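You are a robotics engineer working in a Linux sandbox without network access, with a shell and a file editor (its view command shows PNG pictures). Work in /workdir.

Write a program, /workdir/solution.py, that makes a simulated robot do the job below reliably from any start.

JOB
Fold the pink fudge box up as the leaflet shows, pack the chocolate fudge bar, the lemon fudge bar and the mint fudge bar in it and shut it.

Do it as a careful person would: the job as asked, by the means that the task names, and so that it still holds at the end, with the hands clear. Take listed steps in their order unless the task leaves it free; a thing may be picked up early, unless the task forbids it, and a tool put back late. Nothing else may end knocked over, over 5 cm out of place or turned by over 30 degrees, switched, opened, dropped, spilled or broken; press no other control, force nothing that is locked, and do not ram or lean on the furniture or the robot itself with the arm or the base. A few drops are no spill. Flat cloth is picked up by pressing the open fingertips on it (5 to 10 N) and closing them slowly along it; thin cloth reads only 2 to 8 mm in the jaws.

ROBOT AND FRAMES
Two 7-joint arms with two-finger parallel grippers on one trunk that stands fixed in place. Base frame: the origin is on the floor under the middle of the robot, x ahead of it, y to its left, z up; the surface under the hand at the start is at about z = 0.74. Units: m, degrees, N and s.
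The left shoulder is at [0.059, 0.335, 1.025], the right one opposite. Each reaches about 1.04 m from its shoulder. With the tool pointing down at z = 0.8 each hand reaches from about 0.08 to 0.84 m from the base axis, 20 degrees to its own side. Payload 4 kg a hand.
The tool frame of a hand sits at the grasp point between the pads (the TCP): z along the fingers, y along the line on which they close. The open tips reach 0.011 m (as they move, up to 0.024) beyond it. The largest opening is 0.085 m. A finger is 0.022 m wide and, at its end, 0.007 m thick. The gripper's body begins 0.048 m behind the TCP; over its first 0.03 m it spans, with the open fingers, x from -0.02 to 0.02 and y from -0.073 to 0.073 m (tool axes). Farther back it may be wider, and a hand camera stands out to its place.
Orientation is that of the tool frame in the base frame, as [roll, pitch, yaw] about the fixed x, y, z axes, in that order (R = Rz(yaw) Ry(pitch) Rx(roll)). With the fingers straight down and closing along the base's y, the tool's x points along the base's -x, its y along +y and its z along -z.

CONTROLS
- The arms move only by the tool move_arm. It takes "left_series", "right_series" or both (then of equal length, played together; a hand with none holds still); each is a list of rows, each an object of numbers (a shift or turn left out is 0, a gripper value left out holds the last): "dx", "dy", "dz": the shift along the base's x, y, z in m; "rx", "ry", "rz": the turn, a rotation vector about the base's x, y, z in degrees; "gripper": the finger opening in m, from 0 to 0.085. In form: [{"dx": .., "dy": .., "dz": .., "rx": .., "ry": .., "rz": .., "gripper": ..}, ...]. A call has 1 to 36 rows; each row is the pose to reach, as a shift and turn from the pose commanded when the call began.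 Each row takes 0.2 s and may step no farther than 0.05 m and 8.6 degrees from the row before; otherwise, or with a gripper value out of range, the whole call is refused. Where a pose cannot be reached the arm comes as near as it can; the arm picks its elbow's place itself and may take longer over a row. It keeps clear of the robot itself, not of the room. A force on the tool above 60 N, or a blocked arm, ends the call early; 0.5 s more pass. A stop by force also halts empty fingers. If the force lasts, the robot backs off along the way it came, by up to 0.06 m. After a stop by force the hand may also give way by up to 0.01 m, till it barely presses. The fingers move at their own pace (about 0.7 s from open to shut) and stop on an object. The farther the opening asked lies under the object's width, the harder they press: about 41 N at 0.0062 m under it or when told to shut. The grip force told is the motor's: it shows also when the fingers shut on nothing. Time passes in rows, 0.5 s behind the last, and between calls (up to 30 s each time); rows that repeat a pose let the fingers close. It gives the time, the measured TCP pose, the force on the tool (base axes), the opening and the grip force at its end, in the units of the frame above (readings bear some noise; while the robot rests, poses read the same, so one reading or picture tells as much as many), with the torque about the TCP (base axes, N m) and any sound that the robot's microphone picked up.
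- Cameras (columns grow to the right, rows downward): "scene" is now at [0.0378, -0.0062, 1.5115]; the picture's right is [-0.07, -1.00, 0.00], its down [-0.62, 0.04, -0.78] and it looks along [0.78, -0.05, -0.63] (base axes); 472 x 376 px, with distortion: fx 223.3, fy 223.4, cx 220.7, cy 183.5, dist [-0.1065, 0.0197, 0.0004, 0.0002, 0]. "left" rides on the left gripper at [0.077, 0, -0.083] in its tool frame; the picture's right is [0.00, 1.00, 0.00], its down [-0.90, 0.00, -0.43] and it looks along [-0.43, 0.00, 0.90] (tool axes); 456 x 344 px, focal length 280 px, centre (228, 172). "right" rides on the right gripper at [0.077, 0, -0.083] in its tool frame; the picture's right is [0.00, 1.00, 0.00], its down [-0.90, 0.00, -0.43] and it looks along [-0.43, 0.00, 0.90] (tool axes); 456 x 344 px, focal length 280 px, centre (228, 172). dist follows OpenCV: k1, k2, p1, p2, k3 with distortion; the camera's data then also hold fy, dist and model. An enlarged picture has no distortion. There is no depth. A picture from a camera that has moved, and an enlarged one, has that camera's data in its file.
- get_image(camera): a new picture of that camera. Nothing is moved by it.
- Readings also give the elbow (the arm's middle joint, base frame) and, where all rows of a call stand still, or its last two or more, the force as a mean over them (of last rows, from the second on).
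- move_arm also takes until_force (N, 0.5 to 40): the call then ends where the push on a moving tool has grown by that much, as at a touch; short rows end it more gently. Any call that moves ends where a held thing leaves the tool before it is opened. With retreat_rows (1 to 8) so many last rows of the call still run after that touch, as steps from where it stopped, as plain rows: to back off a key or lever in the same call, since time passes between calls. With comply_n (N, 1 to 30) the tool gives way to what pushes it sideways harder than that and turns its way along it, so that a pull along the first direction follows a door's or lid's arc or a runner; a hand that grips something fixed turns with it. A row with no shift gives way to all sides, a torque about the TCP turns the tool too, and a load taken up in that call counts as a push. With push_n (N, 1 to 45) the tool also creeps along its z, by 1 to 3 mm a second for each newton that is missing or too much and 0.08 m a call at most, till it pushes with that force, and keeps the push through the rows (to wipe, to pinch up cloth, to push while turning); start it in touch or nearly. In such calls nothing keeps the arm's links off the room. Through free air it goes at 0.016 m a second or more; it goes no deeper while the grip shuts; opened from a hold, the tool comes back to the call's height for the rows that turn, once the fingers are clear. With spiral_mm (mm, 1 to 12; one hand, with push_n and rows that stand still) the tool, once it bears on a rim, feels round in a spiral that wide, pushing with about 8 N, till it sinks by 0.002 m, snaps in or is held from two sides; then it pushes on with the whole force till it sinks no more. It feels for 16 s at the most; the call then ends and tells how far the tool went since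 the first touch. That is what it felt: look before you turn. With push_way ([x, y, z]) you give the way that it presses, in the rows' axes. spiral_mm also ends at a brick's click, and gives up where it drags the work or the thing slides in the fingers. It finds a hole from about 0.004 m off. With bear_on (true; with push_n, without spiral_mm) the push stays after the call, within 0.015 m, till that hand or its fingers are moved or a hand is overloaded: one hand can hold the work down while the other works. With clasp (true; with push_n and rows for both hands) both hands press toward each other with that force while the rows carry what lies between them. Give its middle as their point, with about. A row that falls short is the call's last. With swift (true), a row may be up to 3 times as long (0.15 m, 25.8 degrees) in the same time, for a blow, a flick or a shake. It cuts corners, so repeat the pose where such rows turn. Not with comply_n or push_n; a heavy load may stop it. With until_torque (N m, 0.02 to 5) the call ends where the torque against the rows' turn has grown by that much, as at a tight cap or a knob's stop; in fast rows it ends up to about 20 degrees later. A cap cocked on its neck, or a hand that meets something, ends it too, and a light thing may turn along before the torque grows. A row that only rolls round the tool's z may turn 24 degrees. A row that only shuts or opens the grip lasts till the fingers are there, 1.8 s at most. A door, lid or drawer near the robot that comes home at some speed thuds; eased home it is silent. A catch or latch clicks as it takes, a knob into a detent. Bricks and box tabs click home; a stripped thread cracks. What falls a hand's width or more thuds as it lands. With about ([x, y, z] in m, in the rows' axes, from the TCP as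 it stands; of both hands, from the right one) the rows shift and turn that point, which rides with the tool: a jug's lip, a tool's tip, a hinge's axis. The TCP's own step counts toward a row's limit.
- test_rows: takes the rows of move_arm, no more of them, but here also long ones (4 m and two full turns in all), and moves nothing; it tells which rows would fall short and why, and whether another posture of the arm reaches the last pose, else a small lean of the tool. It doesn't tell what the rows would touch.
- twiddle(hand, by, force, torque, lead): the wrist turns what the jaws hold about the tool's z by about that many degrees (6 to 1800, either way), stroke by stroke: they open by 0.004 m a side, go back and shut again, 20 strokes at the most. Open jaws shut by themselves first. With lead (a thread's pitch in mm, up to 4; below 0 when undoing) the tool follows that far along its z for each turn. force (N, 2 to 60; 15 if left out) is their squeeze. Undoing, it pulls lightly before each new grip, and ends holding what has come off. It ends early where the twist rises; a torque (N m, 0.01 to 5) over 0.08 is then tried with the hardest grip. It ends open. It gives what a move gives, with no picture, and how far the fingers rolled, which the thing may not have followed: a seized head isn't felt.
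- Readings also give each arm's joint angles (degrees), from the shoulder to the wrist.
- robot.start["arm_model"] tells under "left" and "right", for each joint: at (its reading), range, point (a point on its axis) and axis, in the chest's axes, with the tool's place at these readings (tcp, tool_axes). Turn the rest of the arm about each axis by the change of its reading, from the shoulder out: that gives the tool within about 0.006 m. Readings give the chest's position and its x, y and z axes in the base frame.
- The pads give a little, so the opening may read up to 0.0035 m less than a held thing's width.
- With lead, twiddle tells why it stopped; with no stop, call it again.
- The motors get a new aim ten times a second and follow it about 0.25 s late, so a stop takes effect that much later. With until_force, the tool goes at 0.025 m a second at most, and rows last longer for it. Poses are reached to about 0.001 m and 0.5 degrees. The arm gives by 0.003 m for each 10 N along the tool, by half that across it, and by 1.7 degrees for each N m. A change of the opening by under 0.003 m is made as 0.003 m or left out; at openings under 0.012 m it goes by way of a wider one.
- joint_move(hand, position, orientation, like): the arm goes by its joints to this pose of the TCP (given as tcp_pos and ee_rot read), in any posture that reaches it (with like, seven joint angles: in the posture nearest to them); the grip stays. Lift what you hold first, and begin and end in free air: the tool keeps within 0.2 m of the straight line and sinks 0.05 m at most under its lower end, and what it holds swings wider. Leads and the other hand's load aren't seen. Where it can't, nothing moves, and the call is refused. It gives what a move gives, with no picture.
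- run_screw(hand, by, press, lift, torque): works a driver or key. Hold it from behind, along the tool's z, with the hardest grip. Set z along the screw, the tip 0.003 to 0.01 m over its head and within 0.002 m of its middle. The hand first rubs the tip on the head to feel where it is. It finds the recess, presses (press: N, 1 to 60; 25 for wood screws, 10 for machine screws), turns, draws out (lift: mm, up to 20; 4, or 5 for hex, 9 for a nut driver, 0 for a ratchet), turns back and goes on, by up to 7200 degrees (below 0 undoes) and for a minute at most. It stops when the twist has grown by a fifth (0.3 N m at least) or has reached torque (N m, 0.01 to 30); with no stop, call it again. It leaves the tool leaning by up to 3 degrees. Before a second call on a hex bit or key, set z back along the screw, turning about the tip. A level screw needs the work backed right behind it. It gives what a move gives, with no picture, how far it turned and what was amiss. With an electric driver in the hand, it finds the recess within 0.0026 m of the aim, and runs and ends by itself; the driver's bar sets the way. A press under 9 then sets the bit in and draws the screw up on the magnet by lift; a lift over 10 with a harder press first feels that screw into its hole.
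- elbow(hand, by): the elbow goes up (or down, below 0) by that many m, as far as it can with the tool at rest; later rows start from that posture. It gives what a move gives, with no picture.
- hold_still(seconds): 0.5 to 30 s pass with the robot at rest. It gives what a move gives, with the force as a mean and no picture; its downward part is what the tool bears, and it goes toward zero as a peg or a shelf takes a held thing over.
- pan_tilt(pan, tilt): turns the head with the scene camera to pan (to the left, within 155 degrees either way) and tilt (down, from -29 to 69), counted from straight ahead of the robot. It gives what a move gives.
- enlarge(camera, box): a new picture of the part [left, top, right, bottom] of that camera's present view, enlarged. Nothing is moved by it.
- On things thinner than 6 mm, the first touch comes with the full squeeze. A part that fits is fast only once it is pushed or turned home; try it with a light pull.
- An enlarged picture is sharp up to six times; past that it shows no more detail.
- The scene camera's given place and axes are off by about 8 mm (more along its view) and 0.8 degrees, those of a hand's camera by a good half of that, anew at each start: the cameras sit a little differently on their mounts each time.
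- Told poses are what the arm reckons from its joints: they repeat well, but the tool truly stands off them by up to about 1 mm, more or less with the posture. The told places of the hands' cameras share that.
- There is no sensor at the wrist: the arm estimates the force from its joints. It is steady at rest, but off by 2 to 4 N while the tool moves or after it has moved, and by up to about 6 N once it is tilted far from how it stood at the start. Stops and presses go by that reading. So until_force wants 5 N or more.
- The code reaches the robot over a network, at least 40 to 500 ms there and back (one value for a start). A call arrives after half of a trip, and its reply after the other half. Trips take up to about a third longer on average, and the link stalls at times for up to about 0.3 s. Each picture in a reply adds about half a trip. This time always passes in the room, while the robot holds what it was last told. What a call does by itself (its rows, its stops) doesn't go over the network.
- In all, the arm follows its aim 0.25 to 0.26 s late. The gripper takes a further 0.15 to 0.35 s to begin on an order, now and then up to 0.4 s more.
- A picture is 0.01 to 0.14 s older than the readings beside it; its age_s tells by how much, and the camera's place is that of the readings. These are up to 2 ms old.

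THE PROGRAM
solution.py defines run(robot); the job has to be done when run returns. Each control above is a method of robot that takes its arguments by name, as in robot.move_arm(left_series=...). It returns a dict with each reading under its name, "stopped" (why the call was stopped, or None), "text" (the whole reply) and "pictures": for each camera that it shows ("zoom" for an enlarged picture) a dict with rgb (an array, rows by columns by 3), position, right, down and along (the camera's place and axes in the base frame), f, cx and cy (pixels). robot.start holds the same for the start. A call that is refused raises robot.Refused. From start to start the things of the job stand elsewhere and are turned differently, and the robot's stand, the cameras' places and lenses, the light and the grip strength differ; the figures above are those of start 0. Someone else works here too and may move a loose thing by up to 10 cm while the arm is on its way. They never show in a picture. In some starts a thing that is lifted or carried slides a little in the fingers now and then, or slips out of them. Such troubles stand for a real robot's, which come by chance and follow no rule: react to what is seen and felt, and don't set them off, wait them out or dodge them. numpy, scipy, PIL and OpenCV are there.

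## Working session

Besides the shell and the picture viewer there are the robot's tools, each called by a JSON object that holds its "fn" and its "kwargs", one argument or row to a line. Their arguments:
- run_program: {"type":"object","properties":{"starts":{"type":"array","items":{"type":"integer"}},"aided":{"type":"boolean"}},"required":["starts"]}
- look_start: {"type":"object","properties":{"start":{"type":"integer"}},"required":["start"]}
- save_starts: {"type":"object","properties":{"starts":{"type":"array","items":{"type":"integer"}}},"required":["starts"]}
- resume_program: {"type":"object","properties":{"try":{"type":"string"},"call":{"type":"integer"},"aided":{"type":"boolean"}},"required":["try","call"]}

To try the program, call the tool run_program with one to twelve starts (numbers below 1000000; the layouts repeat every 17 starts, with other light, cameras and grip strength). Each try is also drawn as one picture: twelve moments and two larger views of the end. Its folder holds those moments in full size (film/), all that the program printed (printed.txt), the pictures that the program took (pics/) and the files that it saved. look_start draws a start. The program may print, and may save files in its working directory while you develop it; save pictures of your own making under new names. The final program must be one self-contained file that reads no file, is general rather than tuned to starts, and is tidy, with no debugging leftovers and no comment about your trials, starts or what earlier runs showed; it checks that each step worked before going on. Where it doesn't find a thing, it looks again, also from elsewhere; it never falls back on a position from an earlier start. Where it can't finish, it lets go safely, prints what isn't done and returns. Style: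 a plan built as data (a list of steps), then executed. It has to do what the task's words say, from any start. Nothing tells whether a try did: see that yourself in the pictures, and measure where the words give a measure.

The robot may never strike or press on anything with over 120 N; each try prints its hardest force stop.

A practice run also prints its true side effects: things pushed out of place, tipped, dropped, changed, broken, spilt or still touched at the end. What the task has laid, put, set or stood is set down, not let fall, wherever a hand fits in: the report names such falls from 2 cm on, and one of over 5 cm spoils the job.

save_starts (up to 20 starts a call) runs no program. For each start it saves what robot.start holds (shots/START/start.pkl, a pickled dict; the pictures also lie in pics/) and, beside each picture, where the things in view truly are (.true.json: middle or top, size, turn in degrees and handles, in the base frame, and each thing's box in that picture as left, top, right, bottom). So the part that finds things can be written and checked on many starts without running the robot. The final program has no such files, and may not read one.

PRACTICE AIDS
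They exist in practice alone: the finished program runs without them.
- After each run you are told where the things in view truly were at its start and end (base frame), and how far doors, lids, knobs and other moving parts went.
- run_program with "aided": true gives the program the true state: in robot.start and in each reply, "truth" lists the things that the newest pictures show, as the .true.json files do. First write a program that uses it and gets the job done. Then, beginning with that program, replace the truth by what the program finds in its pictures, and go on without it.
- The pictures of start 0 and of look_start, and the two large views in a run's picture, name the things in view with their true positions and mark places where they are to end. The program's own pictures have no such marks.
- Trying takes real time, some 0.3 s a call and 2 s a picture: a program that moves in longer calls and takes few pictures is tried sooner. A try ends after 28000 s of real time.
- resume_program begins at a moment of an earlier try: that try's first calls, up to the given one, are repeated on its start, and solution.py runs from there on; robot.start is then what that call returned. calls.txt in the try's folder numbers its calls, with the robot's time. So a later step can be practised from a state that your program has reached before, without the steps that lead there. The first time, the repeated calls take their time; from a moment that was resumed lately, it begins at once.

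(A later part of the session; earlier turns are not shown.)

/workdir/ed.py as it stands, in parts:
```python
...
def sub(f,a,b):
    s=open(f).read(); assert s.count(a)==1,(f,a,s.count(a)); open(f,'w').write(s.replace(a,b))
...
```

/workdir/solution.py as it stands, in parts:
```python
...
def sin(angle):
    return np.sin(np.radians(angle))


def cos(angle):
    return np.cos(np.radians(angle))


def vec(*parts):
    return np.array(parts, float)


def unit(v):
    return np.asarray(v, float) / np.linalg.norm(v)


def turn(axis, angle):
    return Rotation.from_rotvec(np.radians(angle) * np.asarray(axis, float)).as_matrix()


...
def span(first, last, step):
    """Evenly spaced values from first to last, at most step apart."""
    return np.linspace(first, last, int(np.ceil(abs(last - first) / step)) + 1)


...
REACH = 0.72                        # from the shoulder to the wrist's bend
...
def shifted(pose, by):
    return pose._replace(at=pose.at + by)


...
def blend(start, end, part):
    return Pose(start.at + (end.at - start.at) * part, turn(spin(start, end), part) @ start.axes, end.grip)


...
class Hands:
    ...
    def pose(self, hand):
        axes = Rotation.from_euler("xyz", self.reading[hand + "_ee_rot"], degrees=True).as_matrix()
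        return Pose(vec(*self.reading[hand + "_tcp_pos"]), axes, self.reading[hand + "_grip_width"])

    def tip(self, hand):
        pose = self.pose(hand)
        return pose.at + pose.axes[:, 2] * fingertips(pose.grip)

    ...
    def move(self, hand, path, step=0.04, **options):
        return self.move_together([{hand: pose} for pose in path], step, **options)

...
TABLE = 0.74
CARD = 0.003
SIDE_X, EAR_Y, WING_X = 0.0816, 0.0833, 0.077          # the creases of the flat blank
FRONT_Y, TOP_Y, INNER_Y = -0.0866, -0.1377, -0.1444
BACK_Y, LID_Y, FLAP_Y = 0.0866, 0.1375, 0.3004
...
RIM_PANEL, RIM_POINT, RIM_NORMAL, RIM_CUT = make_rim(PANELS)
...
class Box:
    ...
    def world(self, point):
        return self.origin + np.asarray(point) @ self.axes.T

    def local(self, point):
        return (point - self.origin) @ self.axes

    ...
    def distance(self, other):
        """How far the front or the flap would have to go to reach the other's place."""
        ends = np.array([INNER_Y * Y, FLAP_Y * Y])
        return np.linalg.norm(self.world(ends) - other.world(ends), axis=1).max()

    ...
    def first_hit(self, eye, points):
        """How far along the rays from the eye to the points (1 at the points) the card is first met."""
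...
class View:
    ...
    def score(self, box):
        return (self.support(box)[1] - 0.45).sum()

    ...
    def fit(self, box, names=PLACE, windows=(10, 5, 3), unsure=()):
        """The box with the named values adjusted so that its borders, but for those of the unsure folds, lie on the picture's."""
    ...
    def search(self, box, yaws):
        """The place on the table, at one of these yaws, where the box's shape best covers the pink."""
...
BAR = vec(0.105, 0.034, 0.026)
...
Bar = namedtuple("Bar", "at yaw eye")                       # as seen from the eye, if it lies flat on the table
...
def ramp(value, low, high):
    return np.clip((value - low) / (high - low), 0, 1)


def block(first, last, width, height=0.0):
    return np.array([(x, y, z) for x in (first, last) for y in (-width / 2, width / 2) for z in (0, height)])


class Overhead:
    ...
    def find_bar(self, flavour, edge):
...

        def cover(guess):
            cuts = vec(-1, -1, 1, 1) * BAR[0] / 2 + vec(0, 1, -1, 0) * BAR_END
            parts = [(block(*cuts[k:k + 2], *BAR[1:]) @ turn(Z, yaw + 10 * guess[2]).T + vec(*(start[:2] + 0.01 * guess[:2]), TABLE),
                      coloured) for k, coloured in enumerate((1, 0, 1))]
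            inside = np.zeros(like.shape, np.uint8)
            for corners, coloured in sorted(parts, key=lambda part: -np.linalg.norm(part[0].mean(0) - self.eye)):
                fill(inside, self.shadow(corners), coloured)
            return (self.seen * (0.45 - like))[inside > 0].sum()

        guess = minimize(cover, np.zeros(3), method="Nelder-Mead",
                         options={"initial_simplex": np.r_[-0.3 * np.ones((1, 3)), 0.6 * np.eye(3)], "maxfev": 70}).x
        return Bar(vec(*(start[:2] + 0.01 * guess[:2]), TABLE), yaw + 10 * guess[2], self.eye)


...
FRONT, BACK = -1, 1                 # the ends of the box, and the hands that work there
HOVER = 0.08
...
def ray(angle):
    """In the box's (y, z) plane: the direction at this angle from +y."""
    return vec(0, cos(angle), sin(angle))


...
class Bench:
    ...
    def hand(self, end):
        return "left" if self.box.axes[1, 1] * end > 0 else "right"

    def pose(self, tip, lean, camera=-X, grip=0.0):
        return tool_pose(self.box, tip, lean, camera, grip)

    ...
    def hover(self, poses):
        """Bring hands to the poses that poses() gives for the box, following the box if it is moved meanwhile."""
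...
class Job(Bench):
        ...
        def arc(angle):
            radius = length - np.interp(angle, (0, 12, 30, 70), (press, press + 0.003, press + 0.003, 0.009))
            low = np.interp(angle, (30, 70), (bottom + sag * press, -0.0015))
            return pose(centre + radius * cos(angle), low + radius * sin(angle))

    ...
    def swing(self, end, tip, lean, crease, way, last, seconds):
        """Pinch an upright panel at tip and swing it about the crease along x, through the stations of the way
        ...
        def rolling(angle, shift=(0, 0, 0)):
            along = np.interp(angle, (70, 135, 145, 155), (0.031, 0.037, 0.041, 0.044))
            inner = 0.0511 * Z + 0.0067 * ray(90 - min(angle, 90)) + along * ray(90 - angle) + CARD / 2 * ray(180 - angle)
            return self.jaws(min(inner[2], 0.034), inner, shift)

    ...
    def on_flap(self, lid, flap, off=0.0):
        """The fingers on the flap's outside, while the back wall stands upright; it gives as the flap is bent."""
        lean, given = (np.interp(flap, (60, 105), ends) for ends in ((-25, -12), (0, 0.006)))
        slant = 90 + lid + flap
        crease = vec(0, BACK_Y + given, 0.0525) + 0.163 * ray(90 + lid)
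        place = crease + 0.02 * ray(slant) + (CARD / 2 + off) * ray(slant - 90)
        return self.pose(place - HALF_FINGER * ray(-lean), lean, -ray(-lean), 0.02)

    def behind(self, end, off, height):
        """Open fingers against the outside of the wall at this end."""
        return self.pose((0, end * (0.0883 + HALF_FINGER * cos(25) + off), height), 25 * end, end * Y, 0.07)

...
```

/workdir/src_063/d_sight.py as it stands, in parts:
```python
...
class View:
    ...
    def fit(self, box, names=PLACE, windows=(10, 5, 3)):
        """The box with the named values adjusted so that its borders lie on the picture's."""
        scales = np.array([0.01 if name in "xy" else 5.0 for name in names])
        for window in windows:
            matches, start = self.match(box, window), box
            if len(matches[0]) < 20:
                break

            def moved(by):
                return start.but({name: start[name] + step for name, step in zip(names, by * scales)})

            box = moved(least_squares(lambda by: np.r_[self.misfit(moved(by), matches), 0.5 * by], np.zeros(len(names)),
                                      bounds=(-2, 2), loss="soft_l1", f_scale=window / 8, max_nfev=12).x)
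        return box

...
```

```bash
cd /workdir && sed -n 361,700p src/f_job.py; cat src/g_run.py
```

```text
        """With one finger outside the front wall, roll the inner wall down with the other; then close the fingers
        while they rise, so that the tabs ride over the floor."""
        def rolling(angle, shift=(0, 0, 0)):
            along = np.interp(angle, (70, 135, 145, 155), (0.031, 0.037, 0.041, 0.044))
            inner = 0.0511 * Z + 0.0067 * ray(90 - min(angle, 90)) + along * ray(90 - angle) + CARD / 2 * ray(180 - angle)
            return self.jaws(min(inner[2], 0.034), inner, shift)

        self.hands.come_down_to(hand, rolling(65, (0, -0.105, 0.005)))
        self.hands.move(hand, [rolling(65, (0, -0.045, 0.005))], step=0.008)
        self.hands.move(hand, [rolling(65, (0, -0.02, 0.005))] + [rolling(angle) for angle in span(65, 155, 2.5)], step=0.004)
        for height, grip in zip(np.linspace(0.015, 0.036, 8), (0.024, 0.02, 0.016, 0.012, 0.008, 0, 0, 0)):
            pose = self.jaws(height, vec(0, max(grip, 0.0095) - CARD / 2, height))
            self.hands.move(hand, [gripping(pose, self.hands.aim[hand].grip)] + [gripping(pose, grip)] * 2)
            if not grip and self.hands.pose(hand).grip < 0.012:
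                break

    def roll_inner_wall(self):
        """Roll the inner wall over the ears, draw its tabs into their slots with a light pinch, and press its top level."""
        if self.box["wall top"]:
            self.look(states=(BENT, SPRUNG, ROLLED))
        self.hold(BACK, 0.02, 35)
        hand, hands = self.hand(FRONT), self.hands

        def astride(height, grip):
            return gripping(self.jaws(height, vec(0, 0.0095 - CARD / 2, height)), grip)

        if not self.box["wall top"]:
            self.bend_wall_top(hand)
        hands.heard = ""
        if self.box["front wall"] < 80:
            self.roll_over(hand)
        else:
            hands.come_down_to(hand, astride(HOVER, 0.04))
            hands.move(hand, [astride(0.03, 0.04)] * 2 + [astride(0.03, 0)] * 2, step=0.02)
        self.box = self.box.but(ROLLED)
        if not 0.007 < hands.pose(hand).grip < 0.013:
            raise Trouble("the fingers did not get the doubled wall")
        hands.move(hand, [astride(0.03, 0.006)] * 2)
        for height in (0.012, 0.006, 0, -0.006):
            hands.move(hand, [astride(height, 0.006)], step=0.002)
            if "click" in hands.heard or hands.tip(hand)[2] < TABLE + 0.014:
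                break
        hands.move(hand, [astride(0.016, 0.006)] + [astride(0.016, 0.04)] * 2 + [astride(0.1, 0.04)])
        top = [self.pose((0, -0.083, height), 0) for height in (0.1, 0.06, 0.038)]
        hands.move(hand, [top[0], top[0], top[1]])
        hands.move(hand, [top[2]], step=0.002)
        hands.wait(4)
        hands.move(hand, [top[1], top[0]], step=0.012)
        hands.park(hand)
        if "click" not in hands.heard:
            raise Trouble("the tabs did not click into their slots")
        self.box = self.box.but({"near side": 90, "far side": 90})
        self.look(states=(ROLLED, BENT, SPRUNG))
        if self.box["front wall"] < 80:
            raise Trouble("the front wall did not stay up")

    def fold_wing(self, name):
        self.hold(FRONT, 0.21, 35)
        self.sweep(self.hand(BACK), name, 0.25, FLAP, 157, 5)
        self.expect(name, 93, 82)

    def fold_flap(self):
        """Fold the flap only part of the way, so that it will press against the front wall and keep the lid shut."""
        self.hold(FRONT, 0.21, 35)
        self.sweep(self.hand(BACK), "flap", 0, FLAP, 105, 1, Y)
        self.expect("flap", 56, 40)

    def look_closely(self, flavour, bar):
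        """The bar as a close-up of the place where it lay shows it, or None."""
        return Overhead(self.close_up(bar.at + block(-0.09, 0.09, 0.18)), 0.002).find_bar(flavour, self.edge)

    def view_from_above(self, hand):
        self.hands.travel(hand, Pose(vec(self.edge + 0.18, 0.2 * SIDE[hand], 1.0), turn(Y, -30) @ DOWN, 0))
        view = self.view(hand)
        self.hands.park(hand)
        return view

    def find_bar(self, flavour):
        """Look for a bar with the scene camera and, if it is not seen from there, from each hand."""
        views = [self.table_view, lambda: self.view("scene")] + [partial(self.view_from_above, hand) for hand in SIDE]
        for view in views:
            bar = Overhead(view(), 0.0025).find_bar(flavour, self.edge)
            if bar:
                seen = self.look_closely(flavour, bar)
                return seen if lie_alike(seen, bar, 0.02) else bar
        raise Trouble(f"the {flavour} fudge bar is not seen")

    def resting_place(self, bar):
        """Where a bar lies: on the table or, if it would cut through the card there, higher up on the line of sight."""
        card = self.box.edges()
        for height in (0, 0.01, 0.02, 0.03):
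            at = bar.at + (bar.eye - bar.at) * height / (bar.eye[2] - TABLE)
            offsets = np.abs((card[card[:, 2] > TABLE + 0.02] - at) @ turn(Z, bar.yaw))
            if not (offsets[:, :2] < BAR[:2] / 2 - 0.006).all(1).any():
                break
        return at - min(height, 0.009) * Z

    def on_bar(self, at, grasp, grip, back=0.0):
        """The pose that holds a bar lying at this place, or one that far back along the fingers."""
        axes = turn(Z, grasp.yaw) @ turn(X, grasp.across) @ turn(Y, -grasp.along) @ DOWN
        return Pose(at + BAR[2] / 2 * Z + axes[:, 2] * (0.003 - back - fingertips(BAR[1])), axes, grip)

    def in_box(self, grasp, y, across=0):
        """The pose that holds a bar lying across the box's floor."""
        yaw = np.degrees(np.arctan2(-self.box.axes[1, 0], -self.box.axes[0, 0]))
        grasp = grasp._replace(yaw=yaw, across=across * self.box.mirror)
        return self.on_bar(self.box.world((0, y, CARD)), grasp, self.hands.aim[grasp.hand].grip)

    def choose_grasp(self, at, yaw, opening, y):
        """The most upright grasp, clear of the card, that reaches the bar and its place."""
        def reaches(grasp):
            poses = shifted(self.on_bar(at, grasp, 0), 0.035 * Z), shifted(self.in_box(grasp, y), 0.07 * Z)
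            return abs(grasp.yaw) < 125 and all(self.hands.stretch(grasp.hand, pose) < REACH for pose in poses)

        def cost(grasp):
            poses = [self.on_bar(at, grasp, opening, back) for back in (0, 0.045, 0.09)]
            gap = min(np.linalg.norm(card - centre, axis=1).min() - radius
                      for pose in poses for centre, radius in finger_spheres(pose) + body_spheres(pose))
            return 3 * abs(grasp.across) + grasp.along + 5000 * max(0.008 - gap, 0)

        card = self.box.edges()
        grasps = [Grasp(hand, wrap(yaw + way), across, along) for hand in SIDE for way in (0, 180)
                  for across in range(-30, 31, 3) for along in range(0, 41, 5)]
        grasps = list(filter(reaches, grasps))
        if not grasps:
            raise Trouble("the bar is out of reach")
        return min(grasps, key=cost)

    def come_over_bar(self, bar, y):
        """Bring the open fingers just over a bar; gives the grasp and the pose in which they will close."""
        at, opening = self.resting_place(bar), 0.058
        if np.abs(self.box.local(at)[:2]).max() < SIDE_X and at[2] < TABLE + 0.005:     # in the box, where room is scarce
            lengthwise = turn(Z, bar.yaw) @ X
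            at, opening = at + lengthwise * np.clip((self.box.origin - at) @ lengthwise, -0.012, 0.012), 0.046
        grasp = self.choose_grasp(at, bar.yaw, opening, y)
        self.hands.park("left" if grasp.hand == "right" else "right")
        self.hands.come_down_to(grasp.hand, self.on_bar(at, grasp, opening, 0.09))
        self.hands.move(grasp.hand, [self.on_bar(at, grasp, opening, 0.045)] * 2)
        return grasp, self.on_bar(at, grasp, opening)

    def take_bar(self, flavour, y):
        """Bring a hand over the bar, follow it if it is moved meanwhile, and close the fingers on it."""
        bar = self.find_bar(flavour)
        grasp, pose = self.come_over_bar(bar, y)
        for _ in range(3):
            if lie_alike(self.look_closely(flavour, bar), bar, 0.007):
                break
            self.withdraw(grasp.hand, 0.045)
            before, bar = bar, self.find_bar(flavour)
            grasp, pose = self.come_over_bar(bar, y)
            if lie_alike(bar, before, 0.007):
                break
        if self.hands.move(grasp.hand, [pose], until_force=7):
            pose = shifted(self.hands.aim[grasp.hand], 0.002 * Z)
        for grip in (0.029, 0.021):
            self.hands.move(grasp.hand, [gripping(pose, grip)] * 3)
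            if self.hands.holds(grasp.hand):
                return grasp
        self.withdraw(grasp.hand, 0.045)
        raise Trouble("the fingers did not get the bar")

    def withdraw(self, hand, by):
        """Draw the fingers out along themselves, and take the hand away."""
        pose = self.hands.aim[hand]
        self.hands.move(hand, [shifted(pose, -by * pose.axes[:, 2])], step=0.01)
        self.hands.park(hand)

    def bring_over(self, hand, goal):
        """Carry the held bar to above the goal, high enough to clear the card on the way."""
        start, card = self.hands.aim[hand], self.box.edges()
        passed = np.linalg.norm((card[:, None] - np.linspace(start.at, goal.at, 20))[..., :2], axis=-1).min(1) < 0.095
        height = max(card[passed, 2].max(initial=TABLE) + 0.042, start.at[2])
        over_start, over_goal = (self.hands.in_reach(hand, shifted(p, (height - p.at[2]) * Z)) for p in (start, goal))
        self.hands.move(hand, [shifted(start, min(height - start.at[2], 0.035) * Z), over_start], step=0.02)
        self.hands.travel(hand, over_goal)

    def put_down(self, hand, pose):
        """Lower the hand to the pose, or till its load touches; tells how far above the pose that was."""
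        if self.hands.aim[hand].at[2] > pose.at[2] + 0.07:
            self.hands.move(hand, [self.hands.in_reach(hand, shifted(pose, 0.07 * Z))] * 2)
        self.hands.move(hand, [shifted(pose, -0.002 * Z)], until_force=7)
        if not self.hands.holds(hand):
            raise Trouble("the bar slipped out of the fingers")
        return self.hands.pose(hand).at[2] - pose.at[2]

    def release(self, hand, by):
        self.hands.move(hand, [gripping(self.hands.aim[hand], self.hands.pose(hand).grip + by)] * 3)
        self.withdraw(hand, 0.03)

    def lay_aside(self, grasp):
        goal = shifted(self.in_box(grasp, ASIDE), -CARD * Z)
        self.bring_over(grasp.hand, goal)
        self.put_down(grasp.hand, self.hands.in_reach(grasp.hand, goal))
        self.release(grasp.hand, 0.02)

    def take_bar_well(self, flavour, y):
        """Take a bar; if it lay raised, or so far off that the hand has to lean, set it down and take it anew."""
        grasp = self.take_bar(flavour, y)
        held = self.hands.aim[grasp.hand]
        nearer = min(self.hands.tip(grasp.hand)[0] - self.box["x"] - 0.19, 0.09)
        if self.hands.tip(grasp.hand)[2] > TABLE + 0.019:
            self.lay_aside(grasp)
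        elif abs(grasp.across) > 8 and nearer > 0.02:
            self.hands.move(grasp.hand, [shifted(held, 0.01 * Z), shifted(held, 0.01 * Z - nearer * X)], step=0.02)
            self.put_down(grasp.hand, shifted(held, -nearer * X))
            self.release(grasp.hand, 0.02)
        else:
            return grasp
        return self.take_bar(flavour, y)

    def pack(self, flavour, lowered, y, across):
        """Lower a bar into the box where there is room for the fingers, and slide it up to its place."""
        self.clear_away()
        self.look()
        try:
            grasp = self.take_bar_well(flavour, lowered)
        except Trouble:
            self.let_go()
            if self.is_packed(flavour, y):
                return
            raise
        hand = grasp.hand
        try:
            self.bring_over(hand, self.in_box(grasp, lowered, across))
            self.look()
            early = self.put_down(hand, self.in_box(grasp, lowered, across))
            if early > 0.019:
                raise Trouble("the bar met something on its way into the box")
        except Trouble:
            if self.hands.holds(hand):
                self.lay_aside(grasp)
            raise
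        self.hands.move(hand, [shifted(self.in_box(grasp, place, across), (early + gap) * Z)
                               for place, gap in ((lowered, 0.002), (y, 0.002), (y, 0.001))], step=0.005)
        self.release(hand, 0.006)
        if not self.is_packed(flavour, y):
            raise Trouble("the bar does not lie well in the box")

    def is_packed(self, flavour, y):
        """Whether the bar is seen lying across the box, no farther back than its place allows."""
        self.look()
        bar = self.find_bar(flavour)
        at = self.box.local(bar.at)
        return abs(at[0]) < 0.032 and -0.07 < at[1] < y + 0.02 and abs(wrap(bar.yaw - self.box["yaw"], 180)) < 20

    def raise_lid(self):
        """If the lid lies too flat for a finger to fit under it, lift it by a wing."""
        self.look("back wall")
        if self.box["back wall"] < 11:
            self.swing(BACK, vec(WING_X + 0.002, 0.235, 0.02), 35, BACK_Y, [(angle,) for angle in span(0, 65, 5)], 25, 6)
            self.expect("back wall", 14, 8)

    def on_lid(self, wall, lid, along, off=0.0):
        """The closed fingers on the lid's outside, this far from its crease."""
        slant = wall + lid
        place = vec(0, BACK_Y, CARD / 2) + 0.051 * ray(wall) + along * ray(slant) + (CARD / 2 + off) * ray(slant - 90)
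        inward = ray(145)
        return self.pose(place - HALF_FINGER * np.clip(inward @ ray(slant + 90) / 0.15, -1, 1) * inward, 35, inward)

    def on_flap(self, lid, flap, off=0.0):
        """The fingers on the flap's outside, while the back wall stands upright; it gives as the flap is bent."""
        lean, given = (np.interp(flap, (60, 105), ends) for ends in ((-25, -12), (0, 0.006)))
        slant = 90 + lid + flap
        crease = vec(0, BACK_Y + given, 0.0525) + 0.163 * ray(90 + lid)
        place = crease + 0.02 * ray(slant) + (CARD / 2 + off) * ray(slant - 90)
        return self.pose(place - HALF_FINGER * ray(-lean), lean, -ray(-lean), 0.02)

    def behind(self, end, off, height):
        """Open fingers against the outside of the wall at this end."""
        return self.pose((0, end * (0.0883 + HALF_FINGER * cos(25) + off), height), 25 * end, end * Y, 0.07)

    def bring_lid_over(self):
        """While the front hand backs the box, push the lid up and over; then take it over by its flap."""
        hands, front, back = self.hands, self.hand(FRONT), self.hand(BACK)
        wall, lid, flap = (self.box[name] for name in ("back wall", "lid", "flap"))

        def under(out, up):
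            return shifted(self.on_lid(wall, lid, 0.145), self.box.axes @ vec(0, out, up - 0.015))

        self.hover(lambda: {front: self.behind(FRONT, 0.02, HOVER), back: under(0.05, HOVER)})
        hands.move(front, [self.behind(FRONT, 0.02, 0.018), self.behind(FRONT, 0, 0.018)])
        hands.move(back, [under(0.05, 0)])
        hands.move(back, [under(0, 0)], step=0.01)
        up = [self.on_lid(angle, lid, np.interp(angle, (wall, 90), (0.145, 0.125))) for angle in span(wall, 90, 4.5)]
        hands.move(back, up + [self.on_lid(90, angle, 0.125) for angle in span(lid, 60, 3.5)])
        hands.move(front, [self.behind(FRONT, 0.04, 0.028), self.on_flap(59, flap, 0.04)])
        hands.move(front, [self.on_flap(59, flap, 0.005)] + [self.on_flap(61, flap + 5)] * 2, step=0.01)
        hands.move(back, [self.on_lid(90, 60, 0.125, 0.03)])
        hands.travel(back, self.behind(BACK, 0.04, 0.12))

    def tuck_flap(self, lid, flap):
        """While the back hand backs the box, bend the flap in from these angles and lead it down behind the front wall."""
        hands, front = self.hands, self.hand(FRONT)
        hands.move(self.hand(BACK), [self.behind(BACK, 0.03, 0.025)] + [self.behind(BACK, 0, 0.025)] * 2, step=0.02)
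        hands.move(front, [self.on_flap(lid, angle) for angle in span(flap, 104, 5)] +
                   [self.on_flap(angle, 104) for angle in span(lid, 80, 2.5)], step=0.012)
        hands.move(front, [self.on_flap(80, 104, 0.012)], step=0.005)

    def press_lid(self):
        hands, front = self.hands, self.hand(FRONT)
        over, down = (self.pose((0, -0.055, height), -12, -Y, 0.02) for height in (0.1, 0.054))
        hands.move(front, [shifted(hands.aim[front], 0.045 * Z), over, over])
        if hands.move(front, [down] * 2, step=0.006, until_force=12) and hands.tip(front)[2] > TABLE + 0.06:
            raise Trouble("the flap does not slide in")
        hands.wait(10)
        hands.move(front, [over], step=0.015)
        hands.move(self.hand(BACK), [self.behind(BACK, 0.03, 0.03)])

    def shut(self):
        """Bring the lid over, tuck its flap behind the front wall and press it down."""
        self.clear_away()
        self.look(states=[{}, CAUGHT] + AJAR)
        if self.box["lid"] > 70:
            self.box = self.box.but(CAUGHT)
            self.hover(lambda: {self.hand(FRONT): self.on_flap(74, 85, 0.03), self.hand(BACK): self.behind(BACK, 0.04, 0.12)})
            self.tuck_flap(74, 85)
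        else:
            self.bring_lid_over()
            self.tuck_flap(62, self.box["flap"] + 5)
        self.press_lid()
        self.clear_away()
        self.hands.wait(5)
        self.box = self.box.but(SHUT)
        self.look("lid", states=[{}, CAUGHT] + AJAR)
        if self.box["lid"] < 86:
            raise Trouble("the lid did not stay down")


# ------------------------------------------------------------------ the plan

ATTEMPTS = 5
PLAN = [
    ("find the blank", Job.survey),
    ("make room for folding the tray", Job.place, TRAY_ROOM),
    ("fold the far side up", Job.fold_side, "far side"),
    ("fold the near side up", Job.fold_side, "near side"),
    ("turn the near front ear in", Job.fold_ear, "near front ear"),
    ("turn the far front ear in", Job.fold_ear, "far front ear"),
    ("turn the near back ear in", Job.fold_ear, "near back ear"),
    ("turn the far back ear in", Job.fold_ear, "far back ear"),
    ("fold the front wall up", Job.fold_front_wall),
    ("roll the inner wall over and lock it", Job.roll_inner_wall),
    ("make room for folding the lid", Job.place, LID_ROOM),
    ("fold the back wall up", Job.fold_back_wall),
    ("fold the far wing in", Job.fold_wing, "far wing"),
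    ("fold the near wing in", Job.fold_wing, "near wing"),
    ("fold the flap in", Job.fold_flap),
    ("pack the chocolate fudge bar", Job.pack, "chocolate", -0.026, -0.034, 5),
    ("pack the lemon fudge bar", Job.pack, "lemon", 0.022, -0.002, 0),
    ("pack the mint fudge bar", Job.pack, "mint", 0.05, 0.046, -5),
    ("raise the lid", Job.raise_lid),
    ("shut the lid", Job.shut),
]


def attempt(job, title, action, *details):
    try:
        action(job, *details)
        return True
    except (Trouble, job.hands.robot.Refused) as trouble:
        print(f"Could not {title}: {trouble}.")
        return False


def carry_out(job, *step):
    """Try one step, clearing the hands away after each attempt that fails; tells whether it worked."""
    for _ in range(ATTEMPTS):
        if attempt(job, *step):
            return True
        attempt(job, "take the hands away", Job.let_go)
    return False


def run(robot):
    job = Job(robot)
    for done, step in enumerate(PLAN):
        if not carry_out(job, *step):
            print("Not done:", "; ".join(title for title, *_ in PLAN[done:]) + ".")
            return
    print("The box is folded, packed and shut.")
```

```bash
cd /workdir && awk 'length > 120 {print FILENAME": "FNR": "length": "$0}' src/*.py; cat ed.py; cat build.py
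```

```text
src/b_hands.py: 159: 124:             rows += [{hand: blend(last[hand], pose, k / count) for hand, pose in goal.items()} for k in range(1, count + 1)]
src/d_sight.py: 39: 125:                     cv2.circle(self.clear, (int(pixel[0]), int(pixel[1])), int(picture["f"] * radius * slant / depth), 0, -1)
src/d_sight.py: 69: 122:         flutes = RIM_CUT & ((sight * outward).sum(1) < -0.45) & (box.first_hit(self.eye, points + 0.005 * outward) > 1.01)
src/d_sight.py: 117: 130:         """The box with the named values adjusted so that its borders, but for those of the unsure folds, lie on the picture's."""
src/d_sight.py: 156: 121:         boxes = [self.fit(start, unsure=unsure) for start in (box, self.search(box, box["yaw"] + np.arange(-15, 16, 5)))]
src/d_sight.py: 160: 124:         best = max(trials, key=lambda trial: self.score(trial) - sum(0.02 * abs(trial[name] - box[name]) for name in folds))
src/e_table.py: 15: 122:     return bar is not None and max(np.linalg.norm(bar.at - other.at), abs(sin(bar.yaw - other.yaw)) * BAR[0] / 2) < within
src/e_table.py: 75: 126:         return (table * ramp(off, spread + 10, spread - 10) * ramp(np.hypot(red - green, blue - green) / strength, 0.3, 0.7) *
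src/e_table.py: 76: 125:                 ramp(green, darkest - 0.1, darkest + 0.1) * ramp(green, brightest + 0.1, brightest - 0.1)).astype(np.float32)
src/e_table.py: 101: 133:             parts = [(block(*cuts[k:k + 2], *BAR[1:]) @ turn(Z, yaw + 10 * guess[2]).T + vec(*(start[:2] + 0.01 * guess[:2]), TABLE),
src/f_job.py: 147: 132:                 self.hands.move(hand, [shifted(self.hands.aim[hand], (TABLE + 0.008 - self.hands.tip(hand)[2]) * Z)], until_force=7)
src/f_job.py: 187: 127:         needed = np.array([(x, y, 0) for x0, x1, y0, y1 in room.areas for x in span(x0, x1, 0.01) for y in span(y0, y1, 0.01)])
src/f_job.py: 194: 128:             return crowding + 300 * np.maximum(np.array(stretches) - REACH + 0.02, 0).sum() + 10 * abs(box["y"] - self.box["y"])
src/f_job.py: 212: 128:             return self.box.distance(goal) < 0.015 and np.abs(self.box.local(goal.world([0 * Y, 0.25 * Y]))[:, 0]).max() < 0.006
src/f_job.py: 220: 124:             pressed = (0.003 * ways[:, 0] - 0.007 * np.linalg.norm(ways, axis=1)) / far    # harder where it has to pull far
src/f_job.py: 239: 123:         sag = 0.35 * unit(self.hands.shoulder[hand] - rim) @ self.box.axes @ outward   # the arm sinks as it pushes outward
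src/f_job.py: 269: 126:         self.hands.move(hand, [arc(angle) for angle in span(most, 0.45 * most, 14)] + [pose(0.045, 0.04), pose(0.045, HOVER)])
src/f_job.py: 290: 126:             return pose(SIDE_X - 0.042 * sin(angle) + off * cos(angle), EAR_Y + 0.042 * cos(angle) + off * sin(angle), height)
src/f_job.py: 338: 121:         """Pinch the inner wall and the narrow wall top together, and bend both over at the front wall's upper crease."""
src/f_job.py: 351: 121:         self.hands.move(hand, [pose(top, 0) for top in span(90, 50, 5)] + [pose(50, 0.03)] * 2 + [pose(50, 0.03, 0.075)])
src/f_job.py: 358: 124:         return self.pose(vec(0, FRONT_Y, CARD / 2) + (outer + inner) / 2 + shift, -slope, -X, np.linalg.norm(inner - outer))
src/f_job.py: 365: 122:             inner = 0.0511 * Z + 0.0067 * ray(90 - min(angle, 90)) + along * ray(90 - angle) + CARD / 2 * ray(180 - angle)
src/f_job.py: 370: 126:         self.hands.move(hand, [rolling(65, (0, -0.02, 0.005))] + [rolling(angle) for angle in span(65, 155, 2.5)], step=0.004)
src/f_job.py: 378: 124:         """Roll the inner wall over the ears, draw its tabs into their slots with a light pinch, and press its top level."""
src/f_job.py: 492: 122:         if np.abs(self.box.local(at)[:2]).max() < SIDE_X and at[2] < TABLE + 0.005:     # in the box, where room is scarce
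src/f_job.py: 610: 121:             self.swing(BACK, vec(WING_X + 0.002, 0.235, 0.02), 35, BACK_Y, [(angle,) for angle in span(0, 65, 5)], 25, 6)
src/f_job.py: 652: 123:         """While the back hand backs the box, bend the flap in from these angles and lead it down behind the front wall."""
src/f_job.py: 675: 126:             self.hover(lambda: {self.hand(FRONT): self.on_flap(74, 85, 0.03), self.hand(BACK): self.behind(BACK, 0.04, 0.12)})
B='src/b_hands.py'; C='src/c_card.py'; Dd='src/d_sight.py'; T='src/e_table.py'; F='src/f_job.py'; G='src/g_run.py'
def sub(f,a,b):
    s=open(f).read(); assert s.count(a)==1,(f,a,s.count(a)); open(f,'w').write(s.replace(a,b))
def between(f,a,b,new):
    s=open(f).read(); i=s.index(a); j=s.index(b,i); open(f,'w').write(s[:i]+new+s[j:])
import sys,glob
# build.py final | build.py [soft] [last=N] [resume=RUN:STEP] [att=N]
s=''.join(open(f).read() for f in sorted(glob.glob('/workdir/src/*.py')))
a=dict((x.split('=')+[1])[:2] for x in sys.argv[1:])
if 'final' not in a:
    r=a.get('resume'); r=r and (r.split(':')[0],int(r.split(':')[1]))
    s+=f"\nSOFT={'soft' in a}; LAST={a.get('last')}; RESUME={r}; ATTEMPTS={a.get('att',5)}\n"+open('/workdir/dbg.py').read()
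    if 'extra' in a: s+=open(a['extra']).read()
    if r:
        import pickle
        for f in glob.glob(f'/workdir/runs/{r[0]}*/states.pkl'): print(f,pickle.load(open(f,'rb')).get(r[1],{}).get('n'))
open('/workdir/solution.py','w').write(s)
```

```bash
cd /workdir && cat > /tmp/w.py <<'EOF'
import sys; sys.path.insert(0,'/workdir')
from ed import *
sub(B,'''            rows += [{hand: blend(last[hand], pose, k / count) for hand, pose in goal.items()} for k in range(1, count + 1)]
''','''            rows += [{hand: blend(last[hand], pose, k / count) for hand, pose in goal.items()}
                     for k in range(1, count + 1)]
''')
sub(Dd,'''                    cv2.circle(self.clear, (int(pixel[0]), int(pixel[1])), int(picture["f"] * radius * slant / depth), 0, -1)
''','''                    size = picture["f"] * radius * slant / depth
                    cv2.circle(self.clear, (int(pixel[0]), int(pixel[1])), int(size), 0, -1)
''')
sub(Dd,'''        flutes = RIM_CUT & ((sight * outward).sum(1) < -0.45) & (box.first_hit(self.eye, points + 0.005 * outward) > 1.01)
''','''        facing = (sight * outward).sum(1) < -0.45
        flutes = RIM_CUT & facing & (box.first_hit(self.eye, points + 0.005 * outward) > 1.01)
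''')
sub(Dd,'''        """The box with the named values adjusted so that its borders, but for those of the unsure folds, lie on the picture's."""
''','''        """The box with the named values adjusted so that its borders lie on the picture's.
        What hangs on the unsure folds is left out."""
''')
sub(Dd,'''        boxes = [self.fit(start, unsure=unsure) for start in (box, self.search(box, box["yaw"] + np.arange(-15, 16, 5)))]
''','''        found = self.search(box, box["yaw"] + np.arange(-15, 16, 5))
        boxes = [self.fit(start, unsure=unsure) for start in (box, found)]
''')
sub(Dd,'''        best = max(trials, key=lambda trial: self.score(trial) - sum(0.02 * abs(trial[name] - box[name]) for name in folds))
''','''        best = max(trials, key=lambda t: self.score(t) - sum(0.02 * abs(t[name] - box[name]) for name in folds))
''')
sub(T,'''    return bar is not None and max(np.linalg.norm(bar.at - other.at), abs(sin(bar.yaw - other.yaw)) * BAR[0] / 2) < within
''','''    if bar is None:
        return False
    return max(np.linalg.norm(bar.at - other.at), abs(sin(bar.yaw - other.yaw)) * BAR[0] / 2) < within
''')
sub(T,'''        return (table * ramp(off, spread + 10, spread - 10) * ramp(np.hypot(red - green, blue - green) / strength, 0.3, 0.7) *
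                ramp(green, darkest - 0.1, darkest + 0.1) * ramp(green, brightest + 0.1, brightest - 0.1)).astype(np.float32)
''','''        strong = ramp(np.hypot(red - green, blue - green) / strength, 0.3, 0.7)
        lit = ramp(green, darkest - 0.1, darkest + 0.1) * ramp(green, brightest + 0.1, brightest - 0.1)
        return (table * ramp(off, spread + 10, spread - 10) * strong * lit).astype(np.float32)
''')
sub(T,'''            parts = [(block(*cuts[k:k + 2], *BAR[1:]) @ turn(Z, yaw + 10 * guess[2]).T + vec(*(start[:2] + 0.01 * guess[:2]), TABLE),
                      coloured) for k, coloured in enumerate((1, 0, 1))]
''','''            bar = guessed(guess)
            parts = [(block(*cuts[k:k + 2], *BAR[1:]) @ turn(Z, bar.yaw).T + bar.at, coloured)
                     for k, coloured in enumerate((1, 0, 1))]
''')
sub(T,'''        def cover(guess):
''','''        def guessed(guess):
            return Bar(vec(*(start[:2] + 0.01 * guess[:2]), TABLE), yaw + 10 * guess[2], self.eye)

        def cover(guess):
''')
sub(T,'''        guess = minimize(cover, np.zeros(3), method="Nelder-Mead",
                         options={"initial_simplex": np.r_[-0.3 * np.ones((1, 3)), 0.6 * np.eye(3)], "maxfev": 70}).x
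        return Bar(vec(*(start[:2] + 0.01 * guess[:2]), TABLE), yaw + 10 * guess[2], self.eye)
''','''        options = {"initial_simplex": np.r_[-0.3 * np.ones((1, 3)), 0.6 * np.eye(3)], "maxfev": 70}
        return guessed(minimize(cover, np.zeros(3), method="Nelder-Mead", options=options).x)
''')
sub(F,'''                self.hands.move(hand, [shifted(self.hands.aim[hand], (TABLE + 0.008 - self.hands.tip(hand)[2]) * Z)], until_force=7)
''','''                down = (TABLE + 0.008 - self.hands.tip(hand)[2]) * Z
                self.hands.move(hand, [shifted(self.hands.aim[hand], down)], until_force=7)
''')
sub(F,'''        needed = np.array([(x, y, 0) for x0, x1, y0, y1 in room.areas for x in span(x0, x1, 0.01) for y in span(y0, y1, 0.01)])
''','''        needed = np.array([(x, y, 0) for x0, x1, y0, y1 in room.areas
                           for x in span(x0, x1, 0.01) for y in span(y0, y1, 0.01)])
''')
sub(F,'''            return crowding + 300 * np.maximum(np.array(stretches) - REACH + 0.02, 0).sum() + 10 * abs(box["y"] - self.box["y"])
''','''            overreach = np.maximum(np.array(stretches) - REACH + 0.02, 0).sum()
            return crowding + 300 * overreach + 10 * abs(box["y"] - self.box["y"])
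''')
sub(F,'''            return self.box.distance(goal) < 0.015 and np.abs(self.box.local(goal.world([0 * Y, 0.25 * Y]))[:, 0]).max() < 0.006
''','''            sideways = self.box.local(goal.world([0 * Y, 0.25 * Y]))[:, 0]
            return self.box.distance(goal) < 0.015 and np.abs(sideways).max() < 0.006
''')
sub(F,'''            pressed = (0.003 * ways[:, 0] - 0.007 * np.linalg.norm(ways, axis=1)) / far    # harder where it has to pull far
''','''            # A hand presses the harder, the farther it has to pull.
            pressed = (0.003 * ways[:, 0] - 0.007 * np.linalg.norm(ways, axis=1)) / far
''')
sub(F,'''        sag = 0.35 * unit(self.hands.shoulder[hand] - rim) @ self.box.axes @ outward   # the arm sinks as it pushes outward
''','''        # The arm sinks as it pushes away from its shoulder.
        sag = 0.35 * unit(self.hands.shoulder[hand] - rim) @ self.box.axes @ outward
''')
sub(F,'''        self.hands.move(hand, [arc(angle) for angle in span(most, 0.45 * most, 14)] + [pose(0.045, 0.04), pose(0.045, HOVER)])
''','''        back = [arc(angle) for angle in span(most, 0.45 * most, 14)]
        self.hands.move(hand, back + [pose(0.045, 0.04), pose(0.045, HOVER)])
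''')
sub(F,'''            return pose(SIDE_X - 0.042 * sin(angle) + off * cos(angle), EAR_Y + 0.042 * cos(angle) + off * sin(angle), height)
''','''            return pose(SIDE_X - 0.042 * sin(angle) + off * cos(angle),
                        EAR_Y + 0.042 * cos(angle) + off * sin(angle), height)
''')
sub(F,'''"""Pinch the inner wall and the narrow wall top together, and bend both over at the front wall's upper crease."""''','''"""Pinch the inner wall with the narrow wall top, and bend both over at the front wall's upper crease."""''')
sub(F,'''        self.hands.move(hand, [pose(top, 0) for top in span(90, 50, 5)] + [pose(50, 0.03)] * 2 + [pose(50, 0.03, 0.075)])
''','''        self.hands.move(hand, [pose(top, 0) for top in span(90, 50, 5)] +
                        [pose(50, 0.03), pose(50, 0.03), pose(50, 0.03, 0.075)])
''')
sub(F,'''        return self.pose(vec(0, FRONT_Y, CARD / 2) + (outer + inner) / 2 + shift, -slope, -X, np.linalg.norm(inner - outer))
''','''        middle = vec(0, FRONT_Y, CARD / 2) + (outer + inner) / 2
        return self.pose(middle + shift, -slope, -X, np.linalg.norm(inner - outer))
''')
sub(F,'''            inner = 0.0511 * Z + 0.0067 * ray(90 - min(angle, 90)) + along * ray(90 - angle) + CARD / 2 * ray(180 - angle)
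''','''            crease = 0.0511 * Z + 0.0067 * ray(90 - min(angle, 90))
            inner = crease + along * ray(90 - angle) + CARD / 2 * ray(180 - angle)
''')
sub(F,'''        self.hands.move(hand, [rolling(65, (0, -0.02, 0.005))] + [rolling(angle) for angle in span(65, 155, 2.5)], step=0.004)
''','''        over = [rolling(angle) for angle in span(65, 155, 2.5)]
        self.hands.move(hand, [rolling(65, (0, -0.02, 0.005))] + over, step=0.004)
''')
sub(F,'''"""Roll the inner wall over the ears, draw its tabs into their slots with a light pinch, and press its top level."""''','''"""Roll the inner wall over the ears, draw its tabs into the slots with a light pinch, and level its top."""''')
sub(F,'''        if np.abs(self.box.local(at)[:2]).max() < SIDE_X and at[2] < TABLE + 0.005:     # in the box, where room is scarce
''','''        if np.abs(self.box.local(at)[:2]).max() < SIDE_X and at[2] < TABLE + 0.005:     # in the box: room is scarce
''')
sub(F,'''            self.swing(BACK, vec(WING_X + 0.002, 0.235, 0.02), 35, BACK_Y, [(angle,) for angle in span(0, 65, 5)], 25, 6)
''','''            way = [(angle,) for angle in span(0, 65, 5)]
            self.swing(BACK, vec(WING_X + 0.002, 0.235, 0.02), 35, BACK_Y, way, 25, 6)
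''')
sub(F,'''"""While the back hand backs the box, bend the flap in from these angles and lead it down behind the front wall."""''','''"""While the back hand backs the box, bend the flap in from these angles and lead it behind the front wall."""''')
sub(F,'''            self.hover(lambda: {self.hand(FRONT): self.on_flap(74, 85, 0.03), self.hand(BACK): self.behind(BACK, 0.04, 0.12)})
''','''            self.hover(lambda: {self.hand(FRONT): self.on_flap(74, 85, 0.03),
                                self.hand(BACK): self.behind(BACK, 0.04, 0.12)})
''')
EOF
python3 /tmp/w.py && python3 build.py final && awk 'length > 120 {print FILENAME": "FNR": "length": "$0}' solution.py; python3 -c "import ast;ast.parse(open('/workdir/solution.py').read())"; python3 -m pyflakes solution.py 2>&1 | head; diff final_073.py solution.py | grep -c '^>' ; grep -n "truth\|open(\|workdir" solution.py
```

```text
python3.13: No module named pyflakes
57
```

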